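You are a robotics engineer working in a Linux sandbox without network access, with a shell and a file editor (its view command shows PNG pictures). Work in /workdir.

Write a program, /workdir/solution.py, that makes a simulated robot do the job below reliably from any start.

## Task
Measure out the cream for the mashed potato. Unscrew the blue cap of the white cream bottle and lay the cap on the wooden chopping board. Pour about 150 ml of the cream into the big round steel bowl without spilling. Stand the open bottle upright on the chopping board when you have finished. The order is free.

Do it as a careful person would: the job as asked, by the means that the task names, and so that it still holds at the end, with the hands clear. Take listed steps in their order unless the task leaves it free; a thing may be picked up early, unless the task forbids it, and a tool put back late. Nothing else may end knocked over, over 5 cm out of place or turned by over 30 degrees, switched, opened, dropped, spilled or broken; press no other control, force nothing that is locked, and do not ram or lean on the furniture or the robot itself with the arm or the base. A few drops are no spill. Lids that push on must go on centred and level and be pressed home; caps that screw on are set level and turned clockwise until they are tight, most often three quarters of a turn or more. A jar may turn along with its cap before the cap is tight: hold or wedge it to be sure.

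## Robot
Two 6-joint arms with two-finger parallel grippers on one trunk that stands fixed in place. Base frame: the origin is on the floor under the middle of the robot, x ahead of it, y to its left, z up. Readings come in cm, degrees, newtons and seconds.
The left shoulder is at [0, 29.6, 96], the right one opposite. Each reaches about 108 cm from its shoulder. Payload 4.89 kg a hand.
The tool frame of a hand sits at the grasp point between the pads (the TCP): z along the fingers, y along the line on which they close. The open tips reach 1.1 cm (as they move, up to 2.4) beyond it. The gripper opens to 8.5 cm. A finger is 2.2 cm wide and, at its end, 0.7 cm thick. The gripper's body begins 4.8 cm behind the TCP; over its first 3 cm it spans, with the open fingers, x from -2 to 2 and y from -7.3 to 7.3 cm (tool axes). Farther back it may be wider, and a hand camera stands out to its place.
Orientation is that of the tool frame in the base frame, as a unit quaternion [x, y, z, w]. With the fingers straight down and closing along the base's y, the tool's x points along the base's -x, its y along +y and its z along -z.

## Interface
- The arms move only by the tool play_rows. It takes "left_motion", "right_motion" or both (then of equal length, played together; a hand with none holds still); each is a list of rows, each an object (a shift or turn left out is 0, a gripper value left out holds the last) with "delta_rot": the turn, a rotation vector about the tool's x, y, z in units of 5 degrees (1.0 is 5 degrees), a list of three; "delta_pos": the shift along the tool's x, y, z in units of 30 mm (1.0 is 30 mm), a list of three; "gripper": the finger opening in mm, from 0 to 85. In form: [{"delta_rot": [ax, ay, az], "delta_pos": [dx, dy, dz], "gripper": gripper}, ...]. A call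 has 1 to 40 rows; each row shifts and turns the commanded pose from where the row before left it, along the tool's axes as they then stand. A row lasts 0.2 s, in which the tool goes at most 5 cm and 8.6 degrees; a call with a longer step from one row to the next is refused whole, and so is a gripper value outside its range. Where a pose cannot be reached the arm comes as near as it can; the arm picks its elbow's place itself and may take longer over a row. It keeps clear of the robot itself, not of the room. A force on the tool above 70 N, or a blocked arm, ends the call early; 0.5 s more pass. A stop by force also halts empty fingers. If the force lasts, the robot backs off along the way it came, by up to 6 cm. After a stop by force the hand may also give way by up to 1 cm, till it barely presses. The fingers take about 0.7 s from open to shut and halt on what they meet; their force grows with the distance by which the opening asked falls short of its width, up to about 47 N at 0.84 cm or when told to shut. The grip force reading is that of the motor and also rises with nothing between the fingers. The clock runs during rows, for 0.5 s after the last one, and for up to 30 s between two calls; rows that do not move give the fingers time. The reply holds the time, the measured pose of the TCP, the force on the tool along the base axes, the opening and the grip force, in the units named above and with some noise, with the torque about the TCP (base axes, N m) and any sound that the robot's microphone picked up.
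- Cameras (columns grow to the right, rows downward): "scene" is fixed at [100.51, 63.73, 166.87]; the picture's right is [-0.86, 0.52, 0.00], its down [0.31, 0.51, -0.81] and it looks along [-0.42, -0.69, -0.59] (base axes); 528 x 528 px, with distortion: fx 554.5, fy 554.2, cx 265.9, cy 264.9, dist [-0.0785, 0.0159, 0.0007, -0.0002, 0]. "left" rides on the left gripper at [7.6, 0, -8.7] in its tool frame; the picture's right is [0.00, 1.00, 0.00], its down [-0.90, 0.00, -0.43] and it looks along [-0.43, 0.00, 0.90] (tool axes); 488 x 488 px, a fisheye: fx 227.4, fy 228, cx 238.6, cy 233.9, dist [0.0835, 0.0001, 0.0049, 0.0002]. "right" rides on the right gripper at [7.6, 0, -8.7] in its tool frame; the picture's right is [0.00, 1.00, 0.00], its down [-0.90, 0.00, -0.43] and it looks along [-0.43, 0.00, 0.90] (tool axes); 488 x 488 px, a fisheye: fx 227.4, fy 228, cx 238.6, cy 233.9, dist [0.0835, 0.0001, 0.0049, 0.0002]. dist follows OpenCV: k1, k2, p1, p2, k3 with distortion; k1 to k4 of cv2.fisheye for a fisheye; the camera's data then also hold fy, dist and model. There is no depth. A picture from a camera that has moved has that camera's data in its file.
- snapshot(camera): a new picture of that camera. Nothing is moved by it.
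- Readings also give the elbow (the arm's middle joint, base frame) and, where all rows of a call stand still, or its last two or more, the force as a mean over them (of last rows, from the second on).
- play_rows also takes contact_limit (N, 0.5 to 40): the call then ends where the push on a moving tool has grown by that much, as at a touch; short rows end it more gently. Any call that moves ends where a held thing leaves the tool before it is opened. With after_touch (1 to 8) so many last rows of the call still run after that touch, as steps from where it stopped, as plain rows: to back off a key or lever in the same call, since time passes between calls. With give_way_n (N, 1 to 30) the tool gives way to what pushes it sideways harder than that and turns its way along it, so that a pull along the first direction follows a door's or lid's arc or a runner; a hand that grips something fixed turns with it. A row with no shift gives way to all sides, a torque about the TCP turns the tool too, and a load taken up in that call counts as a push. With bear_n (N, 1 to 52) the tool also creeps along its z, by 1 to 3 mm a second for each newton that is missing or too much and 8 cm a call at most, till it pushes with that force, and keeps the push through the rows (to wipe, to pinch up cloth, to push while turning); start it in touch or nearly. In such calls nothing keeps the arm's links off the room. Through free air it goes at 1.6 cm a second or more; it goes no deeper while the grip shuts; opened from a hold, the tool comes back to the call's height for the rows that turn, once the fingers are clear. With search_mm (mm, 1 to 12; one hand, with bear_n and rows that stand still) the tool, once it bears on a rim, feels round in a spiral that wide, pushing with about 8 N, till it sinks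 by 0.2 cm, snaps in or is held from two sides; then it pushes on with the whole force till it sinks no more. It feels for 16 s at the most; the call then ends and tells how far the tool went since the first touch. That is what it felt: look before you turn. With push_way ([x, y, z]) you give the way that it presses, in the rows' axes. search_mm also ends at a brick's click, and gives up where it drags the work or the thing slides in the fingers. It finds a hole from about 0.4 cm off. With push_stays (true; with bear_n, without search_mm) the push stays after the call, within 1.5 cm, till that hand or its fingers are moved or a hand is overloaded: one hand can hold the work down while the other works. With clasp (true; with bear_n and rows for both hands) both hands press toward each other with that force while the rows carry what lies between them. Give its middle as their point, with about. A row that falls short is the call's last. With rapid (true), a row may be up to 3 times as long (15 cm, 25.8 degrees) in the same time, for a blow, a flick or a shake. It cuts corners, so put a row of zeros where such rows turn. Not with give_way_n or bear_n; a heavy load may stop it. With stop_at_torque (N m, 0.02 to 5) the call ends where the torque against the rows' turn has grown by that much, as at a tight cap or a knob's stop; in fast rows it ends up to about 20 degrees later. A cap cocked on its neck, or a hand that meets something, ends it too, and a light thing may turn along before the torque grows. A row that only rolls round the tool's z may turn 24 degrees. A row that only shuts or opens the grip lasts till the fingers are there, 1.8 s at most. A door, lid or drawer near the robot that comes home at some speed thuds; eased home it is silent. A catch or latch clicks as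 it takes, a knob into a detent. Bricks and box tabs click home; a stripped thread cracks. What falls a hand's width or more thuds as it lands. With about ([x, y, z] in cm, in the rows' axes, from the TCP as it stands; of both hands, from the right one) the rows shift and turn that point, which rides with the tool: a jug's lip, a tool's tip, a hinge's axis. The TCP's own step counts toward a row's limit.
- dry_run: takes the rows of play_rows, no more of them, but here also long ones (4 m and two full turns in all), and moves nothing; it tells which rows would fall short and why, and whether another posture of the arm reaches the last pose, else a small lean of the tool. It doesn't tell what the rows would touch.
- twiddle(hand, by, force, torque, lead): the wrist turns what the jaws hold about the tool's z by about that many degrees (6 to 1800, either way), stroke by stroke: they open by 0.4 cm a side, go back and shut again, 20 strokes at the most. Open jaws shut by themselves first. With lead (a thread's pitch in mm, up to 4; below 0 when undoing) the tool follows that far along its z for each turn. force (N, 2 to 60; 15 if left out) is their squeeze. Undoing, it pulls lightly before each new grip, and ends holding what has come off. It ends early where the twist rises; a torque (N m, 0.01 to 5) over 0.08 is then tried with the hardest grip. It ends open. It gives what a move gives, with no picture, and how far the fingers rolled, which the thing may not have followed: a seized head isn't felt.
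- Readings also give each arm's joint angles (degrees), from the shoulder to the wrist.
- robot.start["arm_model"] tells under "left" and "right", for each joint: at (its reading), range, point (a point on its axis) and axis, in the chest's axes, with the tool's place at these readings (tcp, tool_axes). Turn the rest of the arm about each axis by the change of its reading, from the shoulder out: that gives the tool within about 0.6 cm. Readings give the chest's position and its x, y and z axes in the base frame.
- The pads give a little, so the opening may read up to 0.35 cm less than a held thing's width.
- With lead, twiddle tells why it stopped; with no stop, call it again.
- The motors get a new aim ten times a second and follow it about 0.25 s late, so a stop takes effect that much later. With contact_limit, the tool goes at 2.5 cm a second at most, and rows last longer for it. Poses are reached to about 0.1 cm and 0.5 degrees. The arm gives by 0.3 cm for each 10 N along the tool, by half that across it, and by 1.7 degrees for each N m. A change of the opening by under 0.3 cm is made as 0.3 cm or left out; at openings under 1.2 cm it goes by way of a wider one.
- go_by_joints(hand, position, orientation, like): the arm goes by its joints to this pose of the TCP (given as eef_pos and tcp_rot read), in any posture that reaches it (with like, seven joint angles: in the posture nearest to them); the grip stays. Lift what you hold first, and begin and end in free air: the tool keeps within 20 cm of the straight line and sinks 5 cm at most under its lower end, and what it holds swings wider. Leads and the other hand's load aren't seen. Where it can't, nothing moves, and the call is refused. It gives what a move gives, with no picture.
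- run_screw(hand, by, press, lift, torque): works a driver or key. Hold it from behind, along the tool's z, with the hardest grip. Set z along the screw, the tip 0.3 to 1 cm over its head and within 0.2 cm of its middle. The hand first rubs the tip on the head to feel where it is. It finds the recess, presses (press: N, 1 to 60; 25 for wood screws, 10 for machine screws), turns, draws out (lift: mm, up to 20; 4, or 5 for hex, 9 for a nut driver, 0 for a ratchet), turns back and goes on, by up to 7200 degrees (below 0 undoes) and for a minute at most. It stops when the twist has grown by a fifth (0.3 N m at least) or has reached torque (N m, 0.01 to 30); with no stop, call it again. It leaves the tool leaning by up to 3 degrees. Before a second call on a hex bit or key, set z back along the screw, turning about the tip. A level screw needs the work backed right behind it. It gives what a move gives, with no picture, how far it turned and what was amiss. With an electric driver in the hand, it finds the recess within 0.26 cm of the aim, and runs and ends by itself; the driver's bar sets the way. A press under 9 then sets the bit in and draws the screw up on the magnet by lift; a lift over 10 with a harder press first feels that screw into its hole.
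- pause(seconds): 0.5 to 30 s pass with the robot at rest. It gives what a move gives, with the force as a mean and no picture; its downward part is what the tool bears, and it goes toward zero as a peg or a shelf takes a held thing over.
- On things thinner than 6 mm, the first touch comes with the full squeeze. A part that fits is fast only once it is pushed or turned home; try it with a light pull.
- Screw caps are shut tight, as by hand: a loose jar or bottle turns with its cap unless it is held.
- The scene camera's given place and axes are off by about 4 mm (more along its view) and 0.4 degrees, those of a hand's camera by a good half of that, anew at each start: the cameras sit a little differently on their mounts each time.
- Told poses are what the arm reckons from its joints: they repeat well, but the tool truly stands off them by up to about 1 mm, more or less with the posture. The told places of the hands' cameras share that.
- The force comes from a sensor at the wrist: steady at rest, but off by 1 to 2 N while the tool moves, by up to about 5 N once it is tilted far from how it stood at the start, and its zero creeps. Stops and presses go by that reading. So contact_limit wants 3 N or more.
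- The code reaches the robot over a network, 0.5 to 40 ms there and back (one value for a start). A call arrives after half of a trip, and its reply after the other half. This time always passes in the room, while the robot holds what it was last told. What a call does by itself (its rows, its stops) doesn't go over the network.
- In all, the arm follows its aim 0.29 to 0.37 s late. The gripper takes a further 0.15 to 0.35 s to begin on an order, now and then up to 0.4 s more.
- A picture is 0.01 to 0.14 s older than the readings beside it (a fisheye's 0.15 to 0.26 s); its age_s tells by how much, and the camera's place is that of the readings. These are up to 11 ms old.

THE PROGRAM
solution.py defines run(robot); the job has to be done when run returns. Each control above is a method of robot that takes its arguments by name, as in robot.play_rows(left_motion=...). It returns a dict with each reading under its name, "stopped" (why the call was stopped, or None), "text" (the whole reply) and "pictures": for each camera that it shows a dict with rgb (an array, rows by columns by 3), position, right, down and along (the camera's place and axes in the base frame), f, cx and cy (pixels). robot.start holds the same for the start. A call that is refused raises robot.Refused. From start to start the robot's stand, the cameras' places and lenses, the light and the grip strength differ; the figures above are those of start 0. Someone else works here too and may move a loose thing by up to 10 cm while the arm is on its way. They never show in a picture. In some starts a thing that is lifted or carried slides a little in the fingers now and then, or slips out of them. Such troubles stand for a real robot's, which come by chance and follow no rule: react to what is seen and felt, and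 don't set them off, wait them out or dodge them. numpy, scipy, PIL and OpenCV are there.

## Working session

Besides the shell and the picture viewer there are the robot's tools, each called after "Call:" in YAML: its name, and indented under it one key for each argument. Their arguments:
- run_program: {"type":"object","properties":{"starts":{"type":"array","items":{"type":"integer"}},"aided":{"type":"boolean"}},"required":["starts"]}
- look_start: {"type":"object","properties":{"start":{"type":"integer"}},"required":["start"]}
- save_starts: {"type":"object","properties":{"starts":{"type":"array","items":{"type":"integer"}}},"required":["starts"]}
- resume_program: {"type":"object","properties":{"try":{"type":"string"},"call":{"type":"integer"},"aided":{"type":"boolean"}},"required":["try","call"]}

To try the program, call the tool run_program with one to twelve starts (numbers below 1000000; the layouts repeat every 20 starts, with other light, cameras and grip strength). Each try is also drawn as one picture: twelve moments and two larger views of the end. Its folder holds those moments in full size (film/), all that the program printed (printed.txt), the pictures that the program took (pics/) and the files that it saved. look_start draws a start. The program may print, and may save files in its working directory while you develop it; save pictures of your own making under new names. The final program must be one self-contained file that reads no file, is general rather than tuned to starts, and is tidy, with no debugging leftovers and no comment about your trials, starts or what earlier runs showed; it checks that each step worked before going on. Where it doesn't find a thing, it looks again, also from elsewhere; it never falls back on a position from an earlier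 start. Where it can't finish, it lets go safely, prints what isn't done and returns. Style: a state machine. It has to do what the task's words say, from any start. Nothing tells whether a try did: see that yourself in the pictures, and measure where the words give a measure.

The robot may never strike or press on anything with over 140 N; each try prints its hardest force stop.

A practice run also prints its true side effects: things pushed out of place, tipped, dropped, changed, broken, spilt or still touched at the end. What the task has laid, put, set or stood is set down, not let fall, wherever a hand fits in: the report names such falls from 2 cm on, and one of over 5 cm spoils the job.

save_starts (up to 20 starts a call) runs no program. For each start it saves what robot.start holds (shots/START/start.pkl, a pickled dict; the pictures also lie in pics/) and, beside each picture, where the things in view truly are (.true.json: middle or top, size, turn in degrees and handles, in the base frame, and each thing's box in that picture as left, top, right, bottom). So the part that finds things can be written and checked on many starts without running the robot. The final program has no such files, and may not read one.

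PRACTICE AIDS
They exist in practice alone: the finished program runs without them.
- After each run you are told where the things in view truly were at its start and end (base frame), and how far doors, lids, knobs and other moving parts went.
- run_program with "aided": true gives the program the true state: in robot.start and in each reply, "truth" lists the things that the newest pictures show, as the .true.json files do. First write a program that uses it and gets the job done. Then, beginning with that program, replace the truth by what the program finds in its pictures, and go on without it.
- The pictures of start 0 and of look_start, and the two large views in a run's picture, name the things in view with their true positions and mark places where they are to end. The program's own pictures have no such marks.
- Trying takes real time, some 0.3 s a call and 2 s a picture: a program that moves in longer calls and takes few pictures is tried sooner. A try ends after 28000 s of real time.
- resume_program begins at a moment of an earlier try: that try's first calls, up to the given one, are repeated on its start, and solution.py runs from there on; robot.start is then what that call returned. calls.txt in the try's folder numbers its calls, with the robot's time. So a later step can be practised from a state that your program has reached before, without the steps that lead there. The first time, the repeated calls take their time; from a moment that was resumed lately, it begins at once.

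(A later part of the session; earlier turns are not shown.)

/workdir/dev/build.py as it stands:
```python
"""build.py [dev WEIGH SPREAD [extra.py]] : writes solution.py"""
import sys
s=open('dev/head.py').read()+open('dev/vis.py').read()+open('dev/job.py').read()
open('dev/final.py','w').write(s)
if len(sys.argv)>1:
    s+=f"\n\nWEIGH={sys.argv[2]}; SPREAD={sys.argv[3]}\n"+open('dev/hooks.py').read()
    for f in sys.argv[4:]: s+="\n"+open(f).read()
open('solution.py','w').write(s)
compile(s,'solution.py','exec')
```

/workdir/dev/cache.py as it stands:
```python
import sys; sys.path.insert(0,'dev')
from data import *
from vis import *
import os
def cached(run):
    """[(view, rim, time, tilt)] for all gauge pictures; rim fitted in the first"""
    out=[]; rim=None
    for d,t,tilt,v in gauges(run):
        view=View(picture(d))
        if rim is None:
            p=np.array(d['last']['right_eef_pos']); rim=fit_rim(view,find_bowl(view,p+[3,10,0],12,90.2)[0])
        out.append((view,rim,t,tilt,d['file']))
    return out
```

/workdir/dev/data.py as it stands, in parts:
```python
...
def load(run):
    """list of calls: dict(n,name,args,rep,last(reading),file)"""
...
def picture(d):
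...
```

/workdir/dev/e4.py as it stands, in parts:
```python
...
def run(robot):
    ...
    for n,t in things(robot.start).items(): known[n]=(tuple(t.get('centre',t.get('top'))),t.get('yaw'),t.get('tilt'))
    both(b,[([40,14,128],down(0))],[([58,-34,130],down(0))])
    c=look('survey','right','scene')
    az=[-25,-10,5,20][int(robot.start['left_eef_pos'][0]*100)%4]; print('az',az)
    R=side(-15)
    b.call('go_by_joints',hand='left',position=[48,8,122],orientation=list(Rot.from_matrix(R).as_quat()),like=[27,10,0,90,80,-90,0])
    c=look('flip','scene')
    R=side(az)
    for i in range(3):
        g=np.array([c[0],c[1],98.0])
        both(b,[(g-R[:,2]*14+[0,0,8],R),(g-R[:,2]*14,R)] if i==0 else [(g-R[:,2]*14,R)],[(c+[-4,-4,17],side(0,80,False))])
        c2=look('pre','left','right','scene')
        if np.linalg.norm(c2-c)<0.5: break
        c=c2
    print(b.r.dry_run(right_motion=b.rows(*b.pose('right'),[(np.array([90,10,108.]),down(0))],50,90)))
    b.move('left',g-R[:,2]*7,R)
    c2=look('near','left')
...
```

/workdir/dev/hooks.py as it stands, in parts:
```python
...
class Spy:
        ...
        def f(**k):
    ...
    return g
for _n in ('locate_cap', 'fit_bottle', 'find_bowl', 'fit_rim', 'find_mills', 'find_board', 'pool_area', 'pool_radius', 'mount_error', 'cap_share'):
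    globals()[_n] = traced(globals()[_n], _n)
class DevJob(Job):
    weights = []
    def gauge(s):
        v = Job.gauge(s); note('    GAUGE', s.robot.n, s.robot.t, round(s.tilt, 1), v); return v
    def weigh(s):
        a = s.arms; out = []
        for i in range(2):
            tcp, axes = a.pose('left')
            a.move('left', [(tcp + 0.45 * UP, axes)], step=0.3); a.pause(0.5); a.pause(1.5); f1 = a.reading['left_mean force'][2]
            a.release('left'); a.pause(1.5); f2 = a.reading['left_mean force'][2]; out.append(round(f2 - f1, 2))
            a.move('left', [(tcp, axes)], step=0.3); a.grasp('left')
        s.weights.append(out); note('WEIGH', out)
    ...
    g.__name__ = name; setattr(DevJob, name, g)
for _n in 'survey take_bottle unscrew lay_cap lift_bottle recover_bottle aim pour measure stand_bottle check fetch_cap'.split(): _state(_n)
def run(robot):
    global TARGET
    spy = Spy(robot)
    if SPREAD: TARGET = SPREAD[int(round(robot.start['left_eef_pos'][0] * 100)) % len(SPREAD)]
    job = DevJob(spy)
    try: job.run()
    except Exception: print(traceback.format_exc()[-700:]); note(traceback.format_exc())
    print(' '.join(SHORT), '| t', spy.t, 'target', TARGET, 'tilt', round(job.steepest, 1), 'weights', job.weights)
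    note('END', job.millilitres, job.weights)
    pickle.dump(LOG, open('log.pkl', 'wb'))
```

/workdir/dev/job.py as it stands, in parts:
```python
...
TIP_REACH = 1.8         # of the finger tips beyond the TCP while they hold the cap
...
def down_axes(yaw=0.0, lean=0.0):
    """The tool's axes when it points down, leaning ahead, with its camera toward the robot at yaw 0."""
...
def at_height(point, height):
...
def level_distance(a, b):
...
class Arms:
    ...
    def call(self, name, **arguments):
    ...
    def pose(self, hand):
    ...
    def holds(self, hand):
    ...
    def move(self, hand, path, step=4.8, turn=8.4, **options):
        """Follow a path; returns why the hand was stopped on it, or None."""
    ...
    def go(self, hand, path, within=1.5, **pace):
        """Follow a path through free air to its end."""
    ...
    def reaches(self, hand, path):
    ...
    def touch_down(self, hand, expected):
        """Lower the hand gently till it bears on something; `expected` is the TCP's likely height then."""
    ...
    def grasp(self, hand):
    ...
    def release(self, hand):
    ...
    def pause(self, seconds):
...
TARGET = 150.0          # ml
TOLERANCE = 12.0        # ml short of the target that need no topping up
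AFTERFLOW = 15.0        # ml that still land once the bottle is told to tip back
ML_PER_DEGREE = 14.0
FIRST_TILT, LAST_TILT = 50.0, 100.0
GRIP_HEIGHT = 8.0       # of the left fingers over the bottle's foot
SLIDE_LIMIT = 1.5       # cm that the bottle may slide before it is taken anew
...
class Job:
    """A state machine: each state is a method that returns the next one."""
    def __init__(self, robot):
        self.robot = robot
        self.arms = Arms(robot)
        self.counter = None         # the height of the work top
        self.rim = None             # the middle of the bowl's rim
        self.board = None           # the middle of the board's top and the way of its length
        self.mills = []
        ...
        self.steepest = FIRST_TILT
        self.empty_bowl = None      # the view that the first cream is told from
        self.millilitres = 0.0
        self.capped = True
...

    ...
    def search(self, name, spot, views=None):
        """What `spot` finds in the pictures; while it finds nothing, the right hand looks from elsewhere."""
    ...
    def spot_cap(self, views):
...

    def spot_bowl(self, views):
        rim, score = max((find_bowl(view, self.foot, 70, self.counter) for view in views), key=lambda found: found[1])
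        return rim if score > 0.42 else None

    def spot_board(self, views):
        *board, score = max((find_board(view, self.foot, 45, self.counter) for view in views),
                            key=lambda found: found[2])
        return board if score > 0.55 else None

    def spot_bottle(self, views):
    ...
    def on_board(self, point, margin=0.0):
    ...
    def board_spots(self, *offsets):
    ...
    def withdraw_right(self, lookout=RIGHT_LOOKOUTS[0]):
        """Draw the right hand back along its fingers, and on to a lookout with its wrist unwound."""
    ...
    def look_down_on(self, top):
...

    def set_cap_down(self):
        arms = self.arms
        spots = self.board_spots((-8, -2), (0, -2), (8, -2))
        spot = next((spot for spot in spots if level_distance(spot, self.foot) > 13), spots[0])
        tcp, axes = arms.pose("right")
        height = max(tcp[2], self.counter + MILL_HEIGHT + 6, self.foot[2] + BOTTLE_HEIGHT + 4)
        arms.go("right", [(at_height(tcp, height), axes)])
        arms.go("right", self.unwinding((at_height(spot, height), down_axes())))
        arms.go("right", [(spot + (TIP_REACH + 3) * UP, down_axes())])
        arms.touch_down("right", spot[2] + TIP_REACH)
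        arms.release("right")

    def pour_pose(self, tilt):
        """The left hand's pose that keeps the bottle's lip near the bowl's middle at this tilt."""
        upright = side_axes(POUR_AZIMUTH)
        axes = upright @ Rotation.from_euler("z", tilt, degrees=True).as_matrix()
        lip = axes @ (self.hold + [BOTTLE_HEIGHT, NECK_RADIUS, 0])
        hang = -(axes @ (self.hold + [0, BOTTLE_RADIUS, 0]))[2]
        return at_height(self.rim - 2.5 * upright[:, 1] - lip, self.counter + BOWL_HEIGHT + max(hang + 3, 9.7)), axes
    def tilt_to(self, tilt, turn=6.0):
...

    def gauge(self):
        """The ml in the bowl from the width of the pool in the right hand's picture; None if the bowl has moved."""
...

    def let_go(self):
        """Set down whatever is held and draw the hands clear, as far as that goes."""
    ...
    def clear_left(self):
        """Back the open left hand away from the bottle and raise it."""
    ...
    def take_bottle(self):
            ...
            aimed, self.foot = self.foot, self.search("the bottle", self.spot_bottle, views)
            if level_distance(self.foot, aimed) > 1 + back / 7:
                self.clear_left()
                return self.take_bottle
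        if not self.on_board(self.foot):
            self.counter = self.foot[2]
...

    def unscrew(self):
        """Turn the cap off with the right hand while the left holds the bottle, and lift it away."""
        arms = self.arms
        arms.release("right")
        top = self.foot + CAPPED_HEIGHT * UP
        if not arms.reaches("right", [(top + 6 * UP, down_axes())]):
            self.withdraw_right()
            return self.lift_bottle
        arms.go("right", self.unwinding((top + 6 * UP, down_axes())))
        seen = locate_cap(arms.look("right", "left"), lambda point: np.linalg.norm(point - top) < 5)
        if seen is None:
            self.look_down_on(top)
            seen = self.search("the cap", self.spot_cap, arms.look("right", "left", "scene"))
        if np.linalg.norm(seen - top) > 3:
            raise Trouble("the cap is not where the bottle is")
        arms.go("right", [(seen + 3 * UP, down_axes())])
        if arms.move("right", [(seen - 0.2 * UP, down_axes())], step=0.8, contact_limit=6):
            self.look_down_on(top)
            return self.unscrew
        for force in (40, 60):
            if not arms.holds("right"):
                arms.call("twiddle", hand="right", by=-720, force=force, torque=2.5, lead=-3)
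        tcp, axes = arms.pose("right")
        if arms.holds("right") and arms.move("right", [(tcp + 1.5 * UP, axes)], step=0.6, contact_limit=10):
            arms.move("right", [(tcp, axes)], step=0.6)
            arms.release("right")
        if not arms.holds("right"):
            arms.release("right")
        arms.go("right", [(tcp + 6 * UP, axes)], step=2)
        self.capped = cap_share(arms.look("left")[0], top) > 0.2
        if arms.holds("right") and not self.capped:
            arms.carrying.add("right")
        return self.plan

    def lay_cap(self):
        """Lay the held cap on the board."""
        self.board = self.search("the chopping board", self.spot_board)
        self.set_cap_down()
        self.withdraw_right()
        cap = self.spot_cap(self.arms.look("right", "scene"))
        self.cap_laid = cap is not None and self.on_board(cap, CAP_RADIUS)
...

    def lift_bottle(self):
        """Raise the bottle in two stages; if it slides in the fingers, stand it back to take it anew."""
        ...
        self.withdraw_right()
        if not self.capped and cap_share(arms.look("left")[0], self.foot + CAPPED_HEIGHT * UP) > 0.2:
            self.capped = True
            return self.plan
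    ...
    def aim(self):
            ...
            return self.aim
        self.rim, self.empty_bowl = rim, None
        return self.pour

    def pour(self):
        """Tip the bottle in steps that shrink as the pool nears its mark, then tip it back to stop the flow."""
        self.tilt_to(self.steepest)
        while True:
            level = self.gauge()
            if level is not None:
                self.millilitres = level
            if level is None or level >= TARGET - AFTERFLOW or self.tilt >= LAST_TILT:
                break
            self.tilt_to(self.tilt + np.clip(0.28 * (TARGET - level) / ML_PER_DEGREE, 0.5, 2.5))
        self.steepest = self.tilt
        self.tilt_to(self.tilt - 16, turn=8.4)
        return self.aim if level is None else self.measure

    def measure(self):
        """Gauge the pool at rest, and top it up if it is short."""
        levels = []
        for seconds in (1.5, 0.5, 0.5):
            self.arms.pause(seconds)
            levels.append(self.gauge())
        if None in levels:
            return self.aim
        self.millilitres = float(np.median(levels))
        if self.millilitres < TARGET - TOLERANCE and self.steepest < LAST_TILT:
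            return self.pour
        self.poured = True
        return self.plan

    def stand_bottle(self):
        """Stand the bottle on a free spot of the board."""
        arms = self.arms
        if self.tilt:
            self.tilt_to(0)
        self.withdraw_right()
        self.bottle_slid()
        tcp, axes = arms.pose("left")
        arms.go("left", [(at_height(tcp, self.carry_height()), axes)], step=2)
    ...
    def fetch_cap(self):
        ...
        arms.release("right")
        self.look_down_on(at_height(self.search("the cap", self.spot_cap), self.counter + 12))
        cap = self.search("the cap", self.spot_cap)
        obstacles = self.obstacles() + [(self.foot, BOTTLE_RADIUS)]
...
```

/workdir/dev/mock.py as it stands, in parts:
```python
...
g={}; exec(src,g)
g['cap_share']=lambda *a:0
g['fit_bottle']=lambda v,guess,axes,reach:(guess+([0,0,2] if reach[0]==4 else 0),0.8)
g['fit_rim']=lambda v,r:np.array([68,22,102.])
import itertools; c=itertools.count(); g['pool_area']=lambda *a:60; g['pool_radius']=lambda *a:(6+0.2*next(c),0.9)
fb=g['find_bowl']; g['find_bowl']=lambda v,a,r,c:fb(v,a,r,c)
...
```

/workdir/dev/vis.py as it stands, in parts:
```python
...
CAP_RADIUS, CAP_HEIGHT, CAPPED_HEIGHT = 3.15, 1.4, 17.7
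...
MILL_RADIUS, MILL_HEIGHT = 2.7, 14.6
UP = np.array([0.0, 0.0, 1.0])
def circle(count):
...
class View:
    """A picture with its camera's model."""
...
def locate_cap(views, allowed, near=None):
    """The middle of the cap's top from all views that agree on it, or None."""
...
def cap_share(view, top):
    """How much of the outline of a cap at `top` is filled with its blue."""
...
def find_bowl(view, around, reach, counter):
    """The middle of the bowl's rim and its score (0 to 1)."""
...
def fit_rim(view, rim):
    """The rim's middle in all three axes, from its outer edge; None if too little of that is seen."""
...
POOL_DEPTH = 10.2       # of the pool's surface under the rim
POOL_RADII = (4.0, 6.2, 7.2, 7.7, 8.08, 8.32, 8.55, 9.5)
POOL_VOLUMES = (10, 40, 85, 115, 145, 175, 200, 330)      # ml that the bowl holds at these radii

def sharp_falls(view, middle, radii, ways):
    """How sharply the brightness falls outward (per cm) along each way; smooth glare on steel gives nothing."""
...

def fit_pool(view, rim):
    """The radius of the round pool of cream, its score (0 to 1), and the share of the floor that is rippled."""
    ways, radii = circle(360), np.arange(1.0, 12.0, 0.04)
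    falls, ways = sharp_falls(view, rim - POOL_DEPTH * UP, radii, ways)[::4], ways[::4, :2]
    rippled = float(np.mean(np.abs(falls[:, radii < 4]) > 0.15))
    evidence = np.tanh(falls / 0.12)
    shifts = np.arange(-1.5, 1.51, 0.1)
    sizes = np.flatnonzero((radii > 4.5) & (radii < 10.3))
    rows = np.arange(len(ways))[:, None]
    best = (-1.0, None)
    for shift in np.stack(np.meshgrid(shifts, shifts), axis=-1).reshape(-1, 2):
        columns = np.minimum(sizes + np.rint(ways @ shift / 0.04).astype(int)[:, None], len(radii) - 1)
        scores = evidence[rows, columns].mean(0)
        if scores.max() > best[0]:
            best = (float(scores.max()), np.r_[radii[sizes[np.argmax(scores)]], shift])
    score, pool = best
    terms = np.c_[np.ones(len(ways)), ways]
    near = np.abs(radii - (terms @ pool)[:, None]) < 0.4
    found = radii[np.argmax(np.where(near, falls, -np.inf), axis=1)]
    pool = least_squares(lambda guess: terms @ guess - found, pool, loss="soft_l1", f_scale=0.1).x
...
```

```bash
cd /workdir && f(){ awk -v a=$2 -v b=$3 '$1+0==a{p=1} $1+0==b{exit} p' runs/006_start$1/trace.txt | grep -v -E "mount_error|pause|snapshot" | cut -c1-200; }; echo 9; f 9 64 92; echo 10; f 10 40 58; echo 5; f 5 64 124
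```

```text
9
  64 86.4 play_rows left [61.01, -3.34, 100.22] w 6.79 49.2 F [-0.6, -3.9, -6.9] 
      TRUE cream bottle [61.  -3.2 98.7] -> [ 61.   -3.2 101.2] tilt 0
    > fit_bottle (array([60.94, -3.28, 92.58]), 0.8028993943640893) (0.06s)
  67 89.5 play_rows left [58.93, -2.61, 110.58] w 0.29 1.8 F [-0.3, -3.4, -3.5] stopped in row 8 (left hand): the held thing left the tool; the commanded pose is now the measured one
      TRUE cream bottle [ 61.   -3.2 101.2] -> [60.5 -3.6 98.7] tilt 0
STATE recover_bottle 68 90.5 09:12:05
  69 92.2 play_rows left [58.95, -2.64, 110.55] w 8.52 0.0 F [0.1, -3.7, -3.2] 
  70 94.1 play_rows left [46.6, 1.5, 111.96] w 8.52 0.1 F [-0.4, -4.1, -3.4] 
STATE take_bottle 70 94.1 09:12:12
    > find_bowl (array([ 63.06,  26.06, 101.68]), 0.39819510986198425) (0.09s)
    > find_bowl (array([ 63.66,  28.16, 101.68]), 0.9182876555957269) (0.08s)
    > find_mills [array([ 72.96,  -6.24, 104.48])] (0.03s)
    > find_mills [array([ 65.16, -25.84, 104.48]), array([ 69.16,  -1.04, 104.48]), array([ 76.56,  -1.84, 104.48])] (0.03s)
  73 95.7 play_rows left [41.88, 3.11, 107.85] w 8.52 0.0 F [0.0, -4.2, -2.7] 
    > fit_bottle (array([61.38, -3.81, 89.96]), 0.7142903234845212) (0.07s)
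  77 98.7 play_rows left [49.1, 0.38, 97.94] w 8.52 0.0 F [-0.6, -3.9, -3.1] 
    > fit_bottle (array([60.76, -3.74, 90.13]), 0.9020975801934167) (0.06s)
  81 101.2 play_rows left [54.17, -1.49, 98.13] w 8.52 0.1 F [-0.6, -3.8, -3.1] 
    > fit_bottle (array([61.13, -4.02, 90.06]), 0.8832714275881021) (0.06s)
  85 103.8 play_rows left [61.14, -3.98, 98.03] w 8.52 0.1 F [-0.7, -3.9, -3.1] 
    > fit_bottle (array([60.38, -3.77, 90.06]), 0.7323010737906351) (0.06s)
  89 107.1 play_rows left [61.12, -3.96, 98.04] w 6.84 48.5 F [-0.7, -3.8, -2.9] 
STATE lift_bottle 89 107.1 09:12:55
  90 108.0 play_rows right [58.02, -34.0, 130.01] w 8.52 0.0 F [-0.1, -0.9, 0.0] 
    > cap_share 0.0 (0.00s)
10
    > locate_cap [ 70.9   -3.53 107.71] (0.02s)
  42 32.9 play_rows right [70.79, -3.55, 110.72] w 8.53 0.1 F [-0.6, 0.1, 0.5] 
  43 35.1 play_rows right [70.96, -3.56, 107.43] w 8.53 0.0 F [-0.4, 0.2, 0.1] 
  44 59.8 twiddle right [70.88, -3.47, 108.39] w 6.28 56.2 F [-0.2, 0.1, -0.3] it has come off its thread and is still held
      TRUE cream cap [ 70.8  -3.5 107. ] -> [ 70.9  -3.5 107.8] tilt 1
  45 61.3 play_rows right [70.9, -3.45, 109.91] w 6.28 56.1 F [-0.4, -0.2, -0.1] 
      TRUE cream cap [ 70.9  -3.5 107.8] -> [ 70.9  -3.5 109.3] tilt 1
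  46 62.7 play_rows right [70.9, -3.47, 114.38] w 6.28 55.4 F [-0.1, 0.2, -0.1] 
      TRUE cream cap [ 70.9  -3.5 109.3] -> [ 70.9  -3.5 113.8] tilt 1
    > cap_share 0.0 (0.00s)
STATE lay_cap 47 62.7 09:07:50
    > find_board (array([ 72.95, -29.6 ,  93.31]), array([0.05, 1.  , 0.  ]), 0.7746397852897644) (0.20s)
    > find_board (array([ 74.45, -31.1 ,  93.31]), array([0.05, 1.  , 0.  ]), 0.7427728772163391) (0.20s)
  51 65.0 play_rows right [70.9, -3.47, 114.37] w 6.28 56.2 F [-0.2, 0.0, -0.4] 
  52 71.1 play_rows right [70.59, -35.44, 114.48] w 4.6 1.5 F [-0.4, 0.6, 0.2] stopped in row 29 (right hand): the held thing left the tool; the commanded pose is now the measured one
      TRUE cream cap [ 70.9  -3.5 113.8] -> [ 79.7 -32.5  94. ] tilt 0
  54 74.0 play_rows right [70.59, -35.42, 114.48] w 8.53 0.1 F [-0.6, 0.8, -0.3] 
STATE lift_bottle 54 74.0 09:08:29
  55 75.0 play_rows right [70.57, -35.43, 117.95] w 8.53 0.2 F [-0.6, 0.6, -0.3] 
  56 76.8 play_rows right [57.96, -34.08, 130.02] w 8.53 0.0 F [-0.1, -0.2, -0.5] 
    > cap_share 0.0 (0.00s)
5
  64 86.8 play_rows left [60.99, -3.52, 100.59] w 6.81 32.3 F [4.4, -0.1, -3.6] 
    > fit_bottle (array([60.63, -3.31, 89.92]), 0.8536640650620385) (0.05s)
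  67 89.0 play_rows left [61.36, -3.68, 100.6] w 6.81 49.8 F [3.0, 0.4, -2.6] 
      TRUE cream bottle [60.9 -3.5 98.7] -> [61.3 -3.7 98.7] tilt 0
  68 90.2 play_rows left [61.36, -3.69, 100.6] w 6.81 50.3 F [4.9, 0.1, -5.2] stopped in row 3 (left hand): the force on the tool changed by as much as was asked; the commanded pose now lies on the ro
  70 92.5 play_rows left [61.38, -3.71, 100.61] w 8.53 0.1 F [4.2, 0.7, -2.9] 
  71 94.5 play_rows left [49.05, 0.44, 100.95] w 8.53 0.1 F [4.7, 0.3, -3.0] 
STATE take_bottle 71 94.5 09:09:28
    > find_bowl (array([ 62.7 ,  25.81, 101.87]), 0.42359648378996645) (0.07s)
    > find_bowl (array([ 63.9 ,  27.31, 101.87]), 0.410159319547432) (0.07s)
    > find_mills [array([ 72.6 ,  -6.89, 104.67])] (0.02s)
    > find_mills [array([ 69.2 ,  -0.69, 104.67]), array([ 75.2 ,  -7.69, 104.67])] (0.02s)
  74 95.8 play_rows left [48.65, 0.58, 97.88] w 8.53 0.1 F [4.5, -0.2, -1.6] 
    > fit_bottle (array([62.4 , -3.74, 90.11]), 0.8771492115155045) (0.06s)
  78 98.4 play_rows left [55.79, -1.49, 98.16] w 8.53 0.0 F [4.3, 0.1, -2.5] 
    > fit_bottle (array([62.27, -4.09, 90.03]), 0.8242189965019305) (0.06s)
  82 101.0 play_rows left [62.33, -4.09, 97.97] w 8.53 0.0 F [4.4, 0.1, -2.2] 
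    > fit_bottle (array([61.05, -3.59, 89.88]), 0.7231683265067071) (0.07s)
  86 104.8 play_rows left [48.64, 0.5, 112.07] w 8.53 0.2 F [4.9, -0.2, -3.3] 
STATE take_bottle 86 104.8 09:09:59
    > find_bowl (array([ 62.45,  25.41, 101.87]), 0.40763400049413917) (0.09s)
    > find_bowl (array([ 63.95,  27.21, 101.87]), 0.3786451771397571) (0.08s)
  89 105.9 play_rows right [58.04, -33.97, 130.07] w 8.53 0.1 F [-0.5, -0.2, 0.1] 
    > find_bowl (array([ 62.45,  25.41, 101.87]), 0.40880573121348496) (0.08s)
    > find_bowl (array([ 62.15,  26.91, 101.87]), 0.25299200215748463) (0.08s)
    > find_bowl (array([ 63.95,  27.21, 101.87]), 0.3765932824063303) (0.07s)
  94 109.1 play_rows right [66.1, -20.03, 131.94] w 8.53 0.0 F [-0.4, 0.4, 0.4] 
    > find_bowl (array([ 63.35,  25.41, 101.87]), 0.5118042655646093) (0.09s)
    > find_bowl (array([ 62.15,  26.91, 101.87]), 0.2508856454607701) (0.09s)
    > find_bowl (array([ 63.95,  27.51, 101.87]), 0.6134084937946145) (0.08s)
    > find_mills [array([ 72.65,  -6.79, 104.67])] (0.03s)
    > find_mills [array([ 69.25,  -0.79, 104.67]), array([ 75.25,  -7.79, 104.67])] (0.02s)
  99 111.7 play_rows left [44.03, 2.09, 107.93] w 8.53 0.1 F [4.9, 0.1, -2.8] 
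    > fit_bottle (array([62.65, -3.84, 89.63]), 0.7781472774049464) (0.07s)
  103 114.7 play_rows left [50.26, 0.26, 97.62] w 8.53 0.1 F [4.6, 0.6, -2.2] 
    > fit_bottle (array([60.8 , -3.34, 89.88]), 0.8992132515327405) (0.07s)
  107 116.9 play_rows left [54.16, -1.08, 97.82] w 8.53 0.1 F [4.0, 0.3, -2.5] 
    > fit_bottle (array([61.92, -3.94, 90.06]), 0.8939847323935665) (0.07s)
  111 119.5 play_rows left [61.94, -3.97, 97.97] w 8.53 0.0 F [4.5, 0.3, -2.5] 
    > fit_bottle (array([61.35, -3.76, 90.06]), 0.7664169516354714) (0.07s)
  115 122.6 play_rows left [61.94, -3.96, 98.0] w 6.81 50.0 F [4.4, 0.7, -2.6] 
STATE lift_bottle 115 122.6 09:10:55
  116 124.5 play_rows right [57.96, -33.99, 130.05] w 8.53 0.1 F [0.2, -0.2, 0.1] 
    > cap_share 0.0 (0.00s)
  118 125.5 play_rows left [61.89, -3.96, 100.5] w 6.81 49.2 F [5.2, 0.2, -7.2] 
      TRUE cream bottle [61.3 -3.8 98.7] -> [ 61.3  -3.8 101.2] tilt 0
    > fit_bottle (array([61.02, -3.67, 92.4 ]), 0.73802298324904) (0.06s)
  121 129.5 play_rows left [59.21, -3.08, 114.61] w 6.84 50.1 F [4.8, 0.3, -7.4] 
      TRUE cream bottle [ 61.3  -3.8 101.2] -> [ 59.8  -3.3 110.2] tilt 0
    > fit_bottle (array([ 59.46,  -3.15, 101.5 ]), 0.7690558436956157) (0.06s)
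```

```bash
cd /workdir && cat > dev/mc.py <<'E'
import pickle,numpy as np
x=pickle.load(open('dev/flow.pkl','rb')); q=x[3:10]; f=x[10:13]
def cap(th): 
    th=np.maximum(th,66)-80+0.0
    return np.maximum(q[0]+q[1]*th+q[2]*th**2+q[6]*th**3,0)
def capx(th): return cap(th)+np.maximum(66-th,0)*7.5
rf=lambda V:f[0]*(max(V,1)/100)**(f[1]+f[2]*np.log(max(V,1)/100))
VV=np.arange(5,400,5.); RR=[rf(v) for v in VV]
class P:
    def __init__(s,rng):
        s.rng=rng; s.V0=s.V=rng.uniform(290,450); s.t=0; s.T=[0];s.A=[50]; s.hist=[0]; s.gap=rng.uniform(0.1,0.25); s.k=rng.uniform(.85,1.15); s.bias=rng.normal(0,.04); s.cmd=50; s.flowtime=0
    def run(s,dt):
        for i in range(int(round(dt/.05))):
            s.t+=.05; th=np.interp(s.t,s.T,s.A); Q=s.k*q[3]*(max(s.V-capx(th),0)/50)**q[4]; s.V-=Q*.05; s.hist.append(s.V0-s.V)
    def tilt(s,a,turn=6):
        n=max(1,int(np.ceil(1.5*abs(a-s.cmd)/turn))); s.T+=[s.t+.3,s.t+.3+.2*n]; s.A+=[s.A[-1],a+s.rng.normal(0,.2)]; s.cmd=a; s.run(.2*n+.5)
    def look(s):
        V=s.hist[max(0,len(s.hist)-11)]; s.run(s.gap); r=rf(V)+s.rng.normal(0,.1 if V>65 else .25)+s.bias
        return np.interp(r,RR,VV) if V>s.rng.uniform(12,30) else 0
    def rest(s): s.run(2.5); return s.hist[-1]+s.rng.normal(0,2)
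def trial(rng,dry,gain,lo,hi,after,alpha):
    p=P(rng); a=50; est=0; rate=0
    while a<100:
        v=p.look()
        est=v if est<60 else alpha*v+(1-alpha)*(est+rate)
        if est>=150-after: break
        st=dry if v==0 else np.clip(gain*(150-est)/14,lo,hi); a+=st; rate=16; p.tilt(a)
    p.tilt(a-16,8.4); first=p.rest(); n=0; v=first
    while v<140 and n<4:
        n+=1; a+=0.3+(150-v)/14*0.5; p.tilt(a); p.run(0.6); p.tilt(a-16,8.4); v=p.rest()
    return first,p.hist[-1],p.t,n
for par in [(2.5,.28,.5,2.5,35,1),(2.5,.12,.5,2.5,25,1),(2.5,.12,.5,2.5,28,.5),(2.5,0,.8,2.5,28,.5),(2.5,0,.6,2.5,25,.5),(2.0,0,.7,2.5,25,.5),(2.0,0,.7,2.5,25,1),(2.5,0,.7,2.5,28,1),(2.5,0,.5,2.5,24,1)]:
    rng=np.random.default_rng(0); R=np.array([trial(rng,*par) for _ in range(200)])
    print(par,'first %.0f±%.1f [%.0f %.0f] final %.0f±%.1f [%.0f %.0f] time %.1f topups %.2f'%(R[:,0].mean(),R[:,0].std(),R[:,0].min(),R[:,0].max(),R[:,1].mean(),R[:,1].std(),R[:,1].min(),R[:,1].max(),R[:,2].mean(),R[:,3].mean()))
print([(v,round(rf(v),2)) for v in (10,20,40,60,80,100,120,140,160,200,300)])
E
python dev/mc.py
```

```text
(2.5, 0.28, 0.5, 2.5, 35, 1) first 146±8.8 [118 167] final 151±5.7 [136 167] time 17.5 topups 0.29
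(2.5, 0.12, 0.5, 2.5, 25, 1) first 135±8.2 [113 151] final 146±4.1 [136 158] time 23.3 topups 0.81
(2.5, 0.12, 0.5, 2.5, 28, 0.5) first 128±6.7 [112 149] final 146±4.0 [138 157] time 25.3 topups 1.25
(2.5, 0, 0.8, 2.5, 28, 0.5) first 135±6.9 [119 154] final 147±4.2 [137 157] time 22.2 topups 0.76
(2.5, 0, 0.6, 2.5, 25, 0.5) first 132±6.5 [115 149] final 147±4.0 [138 159] time 25.3 topups 1.08
(2.0, 0, 0.7, 2.5, 25, 0.5) first 134±7.1 [116 157] final 146±4.4 [136 159] time 26.1 topups 0.84
(2.0, 0, 0.7, 2.5, 25, 1) first 140±9.1 [112 164] final 147±4.8 [135 163] time 25.0 topups 0.54
(2.5, 0, 0.7, 2.5, 28, 1) first 136±8.4 [117 161] final 147±4.6 [137 163] time 22.9 topups 0.74
(2.5, 0, 0.5, 2.5, 24, 1) first 136±8.0 [116 161] final 146±4.4 [135 161] time 24.9 topups 0.77
[(10, np.float64(4.15)), (20, np.float64(4.98)), (40, np.float64(5.9)), (60, np.float64(6.47)), (80, np.float64(6.9)), (100, np.float64(7.24)), (120, np.float64(7.52)), (140, np.float64(7.76)), (160, np.float64(7.97)), (200, np.float64(8.33)), (300, np.float64(8.99))]
```

```bash
cd /workdir && python - <<'E'
s=open('dev/vis.py').read()
a=s.index("POOL_RADII = ("); b=s.index("def sharp_falls")
s=s[:a]+'''# The bowl's shape: the radius of a pool at rest, and the ml in it.
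POOL_RADII = (5.4, 6.35, 7.35, 7.8, 8.0, 8.2, 8.4, 8.7, 9.4, 10.3)
POOL_VOLUMES = (20, 40, 78, 106, 127, 151, 175, 214, 315, 480)


'''+s[b:]
a=s.index("def fit_pool")
s=s[:a]+'''def fit_pool(view, rim):
    """The radius of the round pool of cream, and its score (0 to 1)."""
    step = 0.04
    ways, radii = circle(360), np.arange(1.0, 12.5, step)
    falls, ways = sharp_falls(view, rim - POOL_DEPTH * UP, radii, ways)[::4], ways[::4, :2]
    evidence = np.tanh(falls / 0.12)
    sizes = np.flatnonzero((radii > 4.5) & (radii < POOL_RADII[-1]))
    ticks = np.arange(-15, 16) * 0.1
    score, pool = -1.0, None
    for shift in np.stack(np.meshgrid(ticks, ticks), axis=-1).reshape(-1, 2):
        columns = sizes + np.rint(ways @ shift / step).astype(int)[:, None]
        scores = np.take_along_axis(evidence, columns, axis=1).mean(0)
        if scores.max() > score:
            score, pool = float(scores.max()), np.r_[radii[sizes[np.argmax(scores)]], shift]
    terms = np.c_[np.ones(len(ways)), ways]
    near = np.abs(radii - (terms @ pool)[:, None]) < 0.4
    edge = radii[np.argmax(np.where(near, falls, -np.inf), axis=1)]
    return float(least_squares(lambda guess: terms @ guess - edge, pool, loss="soft_l1", f_scale=0.1).x[0]), score
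'''
open('dev/vis.py','w').write(s)

s=open('dev/job.py').read()
def rep(a,b):
    global s
    assert s.count(a)==1,(s.count(a),a)
    s=s.replace(a,b)
def between(a,b,new):
    global s
    i=s.index(a); j=s.index(b,i); s=s[:i]+new+s[j:]
between("TOLERANCE = ","ML_PER_DEGREE",'''TOLERANCE = 9.0         # ml short of the target that need no topping up
AFTERFLOW = 24.0        # ml that still land after the picture on which the bottle is tipped back
HEAPING = 0.45          # cm by which a pool that is being poured into is narrower than at rest
''')
rep("GRIP_HEIGHT = 8.0 ","GRIP_HEIGHT = 7.5 ")
rep("        self.empty_bowl = None      # the view that the first cream is told from\n","")
between("    def spot_bowl","    def spot_board",'''    def spot_bowl(self, views):
        """The best ring in any view; a fainter one will do where the bowl was last seen."""
        rings = [find_bowl(view, self.foot, 70, self.counter) for view in views]
        rings = [(score + 0.15 * (self.rim is not None and level_distance(rim, self.rim) < 3), rim)
                 for rim, score in rings]
        score, rim = max(rings, key=lambda ring: ring[0])
        return rim if score > 0.45 else None

''')
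between("    def set_cap_down","    def pour_pose",'''    def set_cap_down(self):
        """Carry the cap to the board, low once it is past the bottle, and lay it down by touch."""
        arms = self.arms
        spots = self.board_spots((-7, 0), (0, 0), (7, 0))
        spot = next((spot for spot in spots if level_distance(spot, self.foot) > 13), spots[0])
        tcp, axes = arms.pose("right")
        low = spot + (TIP_REACH + 2) * UP
        path = [low]
        if not self.on_board(tcp):
            height = max(tcp[2], self.counter + MILL_HEIGHT + TIP_REACH + 2)
            middle = tcp + (spot - tcp) * min(1.0, 16 / level_distance(spot, tcp))
            turn = middle if self.on_board(middle, CAP_RADIUS) and level_distance(middle, self.foot) > 14 else spot
            path = [at_height(tcp, height), at_height(turn, height), at_height(turn, low[2]), low]
        arms.go("right", [(point, axes) for point in path], step=3.5)
        arms.touch_down("right", spot[2] + TIP_REACH)
        arms.release("right")

''')
between("    def gauge","    def let_go",'''    def gauge(self, heaping=0.0):
        """The ml in the bowl from the width of the pool in the right hand's picture; None if the bowl has moved."""
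        view = self.arms.look("right")[0]
        if fit_rim(view, self.rim) is None:
            return None
        radius, score = fit_pool(view, self.rim)
        return float(np.interp(radius + heaping, POOL_RADII, POOL_VOLUMES)) if score > 0.3 else 0.0

    def cap_on_bottle(self):
        return cap_share(self.arms.look("left")[0], self.foot + CAPPED_HEIGHT * UP) > 0.2

''')
rep('''            if level_distance(self.foot, aimed) > 1 + back / 7:
                self.clear_left()
                return self.take_bottle
''','''            if level_distance(self.foot, aimed) > 1.5 + back / 7:
                self.clear_left()
                return self.take_bottle
        if level_distance(self.foot, aimed) > 0.4:
            arms.go("left", [(self.foot + GRIP_HEIGHT * UP, axes)])
''')
between("    def unscrew","    def lift_bottle",'''    def unscrew(self):
        """Turn the cap off with the right hand while the left holds the bottle, and lift it clear."""
        arms = self.arms
        arms.release("right")
        top = self.foot + CAPPED_HEIGHT * UP
        self.look_down_on(top)
        if not self.cap_on_bottle():
            self.capped = False
            return self.plan
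        if not arms.reaches("right", [(top + 6 * UP, down_axes())]):
            return self.lift_bottle
        self.board = self.search("the chopping board", self.spot_board)
        arms.go("right", [(top + 6 * UP, down_axes())])
        seen = locate_cap(arms.look("right", "left"), lambda point: np.linalg.norm(point - top) < 3)
        if seen is None:
            return self.unscrew
        arms.go("right", [(seen + 3 * UP, down_axes())])
        if not arms.move("right", [(seen - 0.2 * UP, down_axes())], step=0.8, contact_limit=6):
            for force in (40, 60):
                if not arms.holds("right"):
                    arms.call("twiddle", hand="right", by=-720, force=force, torque=2.5, lead=-3)
        tcp, axes = arms.pose("right")
        clear = [(at_height(tcp, seen[2] + TIP_REACH + 1.2), axes)]
        if arms.holds("right") and not arms.move("right", clear, step=0.7, contact_limit=10) and arms.holds("right"):
            arms.carrying.add("right")
            self.capped = False
        else:
            arms.release("right")
            arms.go("right", [(at_height(tcp, seen[2] + 6), axes)])
        return self.plan

    def lay_cap(self):
        """Lay the held cap on the board."""
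        self.set_cap_down()
        self.withdraw_right()
        cap = self.spot_cap(self.arms.look("right", "scene"))
        self.cap_laid = cap is not None and self.on_board(cap, CAP_RADIUS)
        return self.plan

''')
rep('''cap_share(arms.look("left")[0], self.foot + CAPPED_HEIGHT * UP) > 0.2:
            self.capped = True''','''self.cap_on_bottle():
            self.capped = True''')
rep("        self.rim, self.empty_bowl = rim, None\n        return self.pour\n","        self.rim = rim\n        return self.measure if self.millilitres else self.pour\n")
between("    def pour(self)","    def stand_bottle",'''    def pour(self):
        """Tip the bottle in steps that shrink as the pool nears its mark, then tip it back to stop the flow."""
        self.tilt_to(max(FIRST_TILT, self.steepest - 4))
        while True:
            level = self.gauge(HEAPING)
            self.millilitres = level or self.millilitres
            if level is None or level >= TARGET - AFTERFLOW or self.tilt >= LAST_TILT:
                break
            step = np.clip(0.2 * (TARGET - level) / ML_PER_DEGREE, 0.6, 2.0) if level else 2.5
            self.tilt_to(self.tilt + step)
        self.stop_flow()
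        return self.aim if level is None else self.measure

    def top_up(self):
        """Add a dash, by a short dip a little past the steepest tilt so far."""
        self.tilt_to(self.steepest + 0.3 + 0.5 * (TARGET - self.millilitres) / ML_PER_DEGREE)
        self.arms.pause(0.6)
        self.stop_flow()
        return self.measure

    def measure(self):
        """Gauge the pool at rest; pour on if it is short."""
        levels = []
        for seconds in (1.5, 0.5, 0.5):
            self.arms.pause(seconds)
            levels.append(self.gauge())
        if None in levels:
            return self.aim
        self.millilitres = float(np.median(levels))
        short = TARGET - self.millilitres
        if short > TOLERANCE and self.steepest < LAST_TILT:
            return self.pour if short > 3 * AFTERFLOW else self.top_up
        self.poured = True
        return self.plan

''')
rep('''    def gauge(self''','''    def stop_flow(self):
        self.steepest = max(self.steepest, self.tilt)
        self.tilt_to(self.tilt - 16, turn=8.4)

    def gauge(self''')
rep('''        self.look_down_on(at_height(self.search("the cap", self.spot_cap), self.counter + 12))
''','''        self.look_down_on(at_height(self.search("the cap", self.spot_cap), self.counter + 12))
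''')
open('dev/job.py','w').write(s)

s=open('dev/hooks.py').read()
rep("'pool_area', 'pool_radius'","'fit_pool'")
rep('''    def gauge(s):
        v = Job.gauge(s);''','''    def gauge(s, *a):
        v = Job.gauge(s, *a);''')
rep("for i in range(2):","for i in range(3):")
rep("a.move('left', [(tcp + 0.45 * UP, axes)], step=0.3); a.pause(0.5); a.pause(1.5)","a.move('left', [(tcp + 0.55 * UP, axes)], step=0.5); a.pause(0.5); a.pause(1.0)")
rep("a.release('left'); a.pause(1.5)","a.release('left'); a.pause(1.0)")
rep("a.move('left', [(tcp, axes)], step=0.3); a.grasp('left')","a.move('left', [(tcp + 0.1 * UP, axes)], step=0.8); a.grasp('left')")
rep("aim pour measure","aim pour top_up measure")
rep("print(' '.join(SHORT)","print(' '.join(w[:6] for w in SHORT)")
open('dev/hooks.py','w').write(s)
s=open('dev/mock.py').read()
rep("g['pool_area']=lambda *a:60; g['pool_radius']=lambda *a:(6+0.2*next(c),0.9)","g['fit_pool']=lambda *a:(6+0.1*next(c),0.9)")
rep("g['cap_share']=lambda *a:0","import itertools; c0=itertools.count(); g['cap_share']=lambda *a:float(next(c0)==0)")
open('dev/mock.py','w').write(s)
E
python dev/build.py dev 1 "[]" && timeout 500 python dev/mock.py
cat > /tmp/t.py <<'E'
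import sys; sys.path.insert(0,'dev')
from cache import *
# cap_share on the capped bottle at the grip pose, and fit_pool regression check
for s in range(1,13):
    C=load(f'runs/006_start{s}'); d=[d for d in C if d['name']=='snapshot' and d['args']['camera']=='left' and d['n']<42][-1]
    v=View(picture(d)); p=np.array(d['last']['left_eef_pos']); G=cached(f'runs/006_start{s}')
    print(s,round(cap_share(v,np.r_[p[:2],107.7]),2),round(cap_share(v,np.r_[p[:2],108.2]),2),np.round(fit_pool(*G[-1][:2]),2))
E
python /tmp/t.py
```

```text
Giving up: the step 'lay_cap' keeps failing
Not done: lay the cap on the board. The bowl holds about 175 ml.
survey take_b unscre lay_ca lift_b aim lift_b aim pour measur top_up measur top_up measur stand_ check fetch_ lay_ca check fetch_ lay_ca check fetch_ lay_ca check fetch_ lay_ca check fetch_ lay_ca check fetch_ | t 0.0 target 150.0 tilt 69.7 weights [[0, 0, 0], [0, 0, 0]]
1 0.79 0.68 [8.41 0.73]
2 0.71 0.64 [9.48 0.72]
3 0.75 0.66 [8.46 0.7 ]
4 0.7 0.66 [8.74 0.73]
5 0.84 0.71 [8.27 0.75]
6 0.6 0.46 [9.27 0.77]
7 0.59 0.48 [8.72 0.71]
8 0.72 0.64 [7.92 0.67]
9 0.7 0.67 [8.38 0.71]
10 0.79 0.64 [8.31 0.69]
11 0.67 0.53 [8.62 0.68]
12 0.58 0.74 [9.38 0.72]
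```

```bash
cd /workdir && cat > dev/ed.py <<'E'
class F:
    def __init__(s,f): s.f=f; s.s=open(f).read()
    def rep(s,a,b):
        assert s.s.count(a)==1,(s.s.count(a),a); s.s=s.s.replace(a,b)
    def between(s,a,b,new):
        i=s.s.index(a); j=s.s.index(b,i); s.s=s.s[:i]+new+s.s[j:]
    def save(s): open(s.f,'w').write(s.s)
E
python - <<'E'
import sys; sys.path.insert(0,'dev')
from ed import F
f=F('dev/job.py')
f.between("        low = spot + (TIP_REACH + 2) * UP","        arms.touch_down(\"right\", spot[2]",'''        high, low = max(tcp[2], self.foot[2] + CAPPED_HEIGHT + TIP_REACH + 1), spot[2] + TIP_REACH + 2
        way = at_height(spot - tcp, 0) / max(level_distance(spot, tcp), 16)
        past = tcp + 16 * way
        if (past - self.foot) @ way < 14 or not self.on_board(past, CAP_RADIUS):
            past = spot
        path = [at_height(tcp, high), at_height(past, high), at_height(past, low), at_height(spot, low)]
        arms.go("right", [(point, axes) for point in path], step=3.5)
''')
f.save()
E
python dev/build.py dev 1 "[]" && timeout 500 python dev/mock.py
```

```text
Giving up: the step 'lay_cap' keeps failing
Not done: lay the cap on the board. The bowl holds about 175 ml.
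survey take_b unscre lay_ca lift_b aim lift_b aim pour measur top_up measur top_up measur stand_ check fetch_ lay_ca check fetch_ lay_ca check fetch_ lay_ca check fetch_ lay_ca check fetch_ lay_ca check fetch_ | t 0.0 target 150.0 tilt 69.7 weights [[0, 0, 0], [0, 0, 0]]
```

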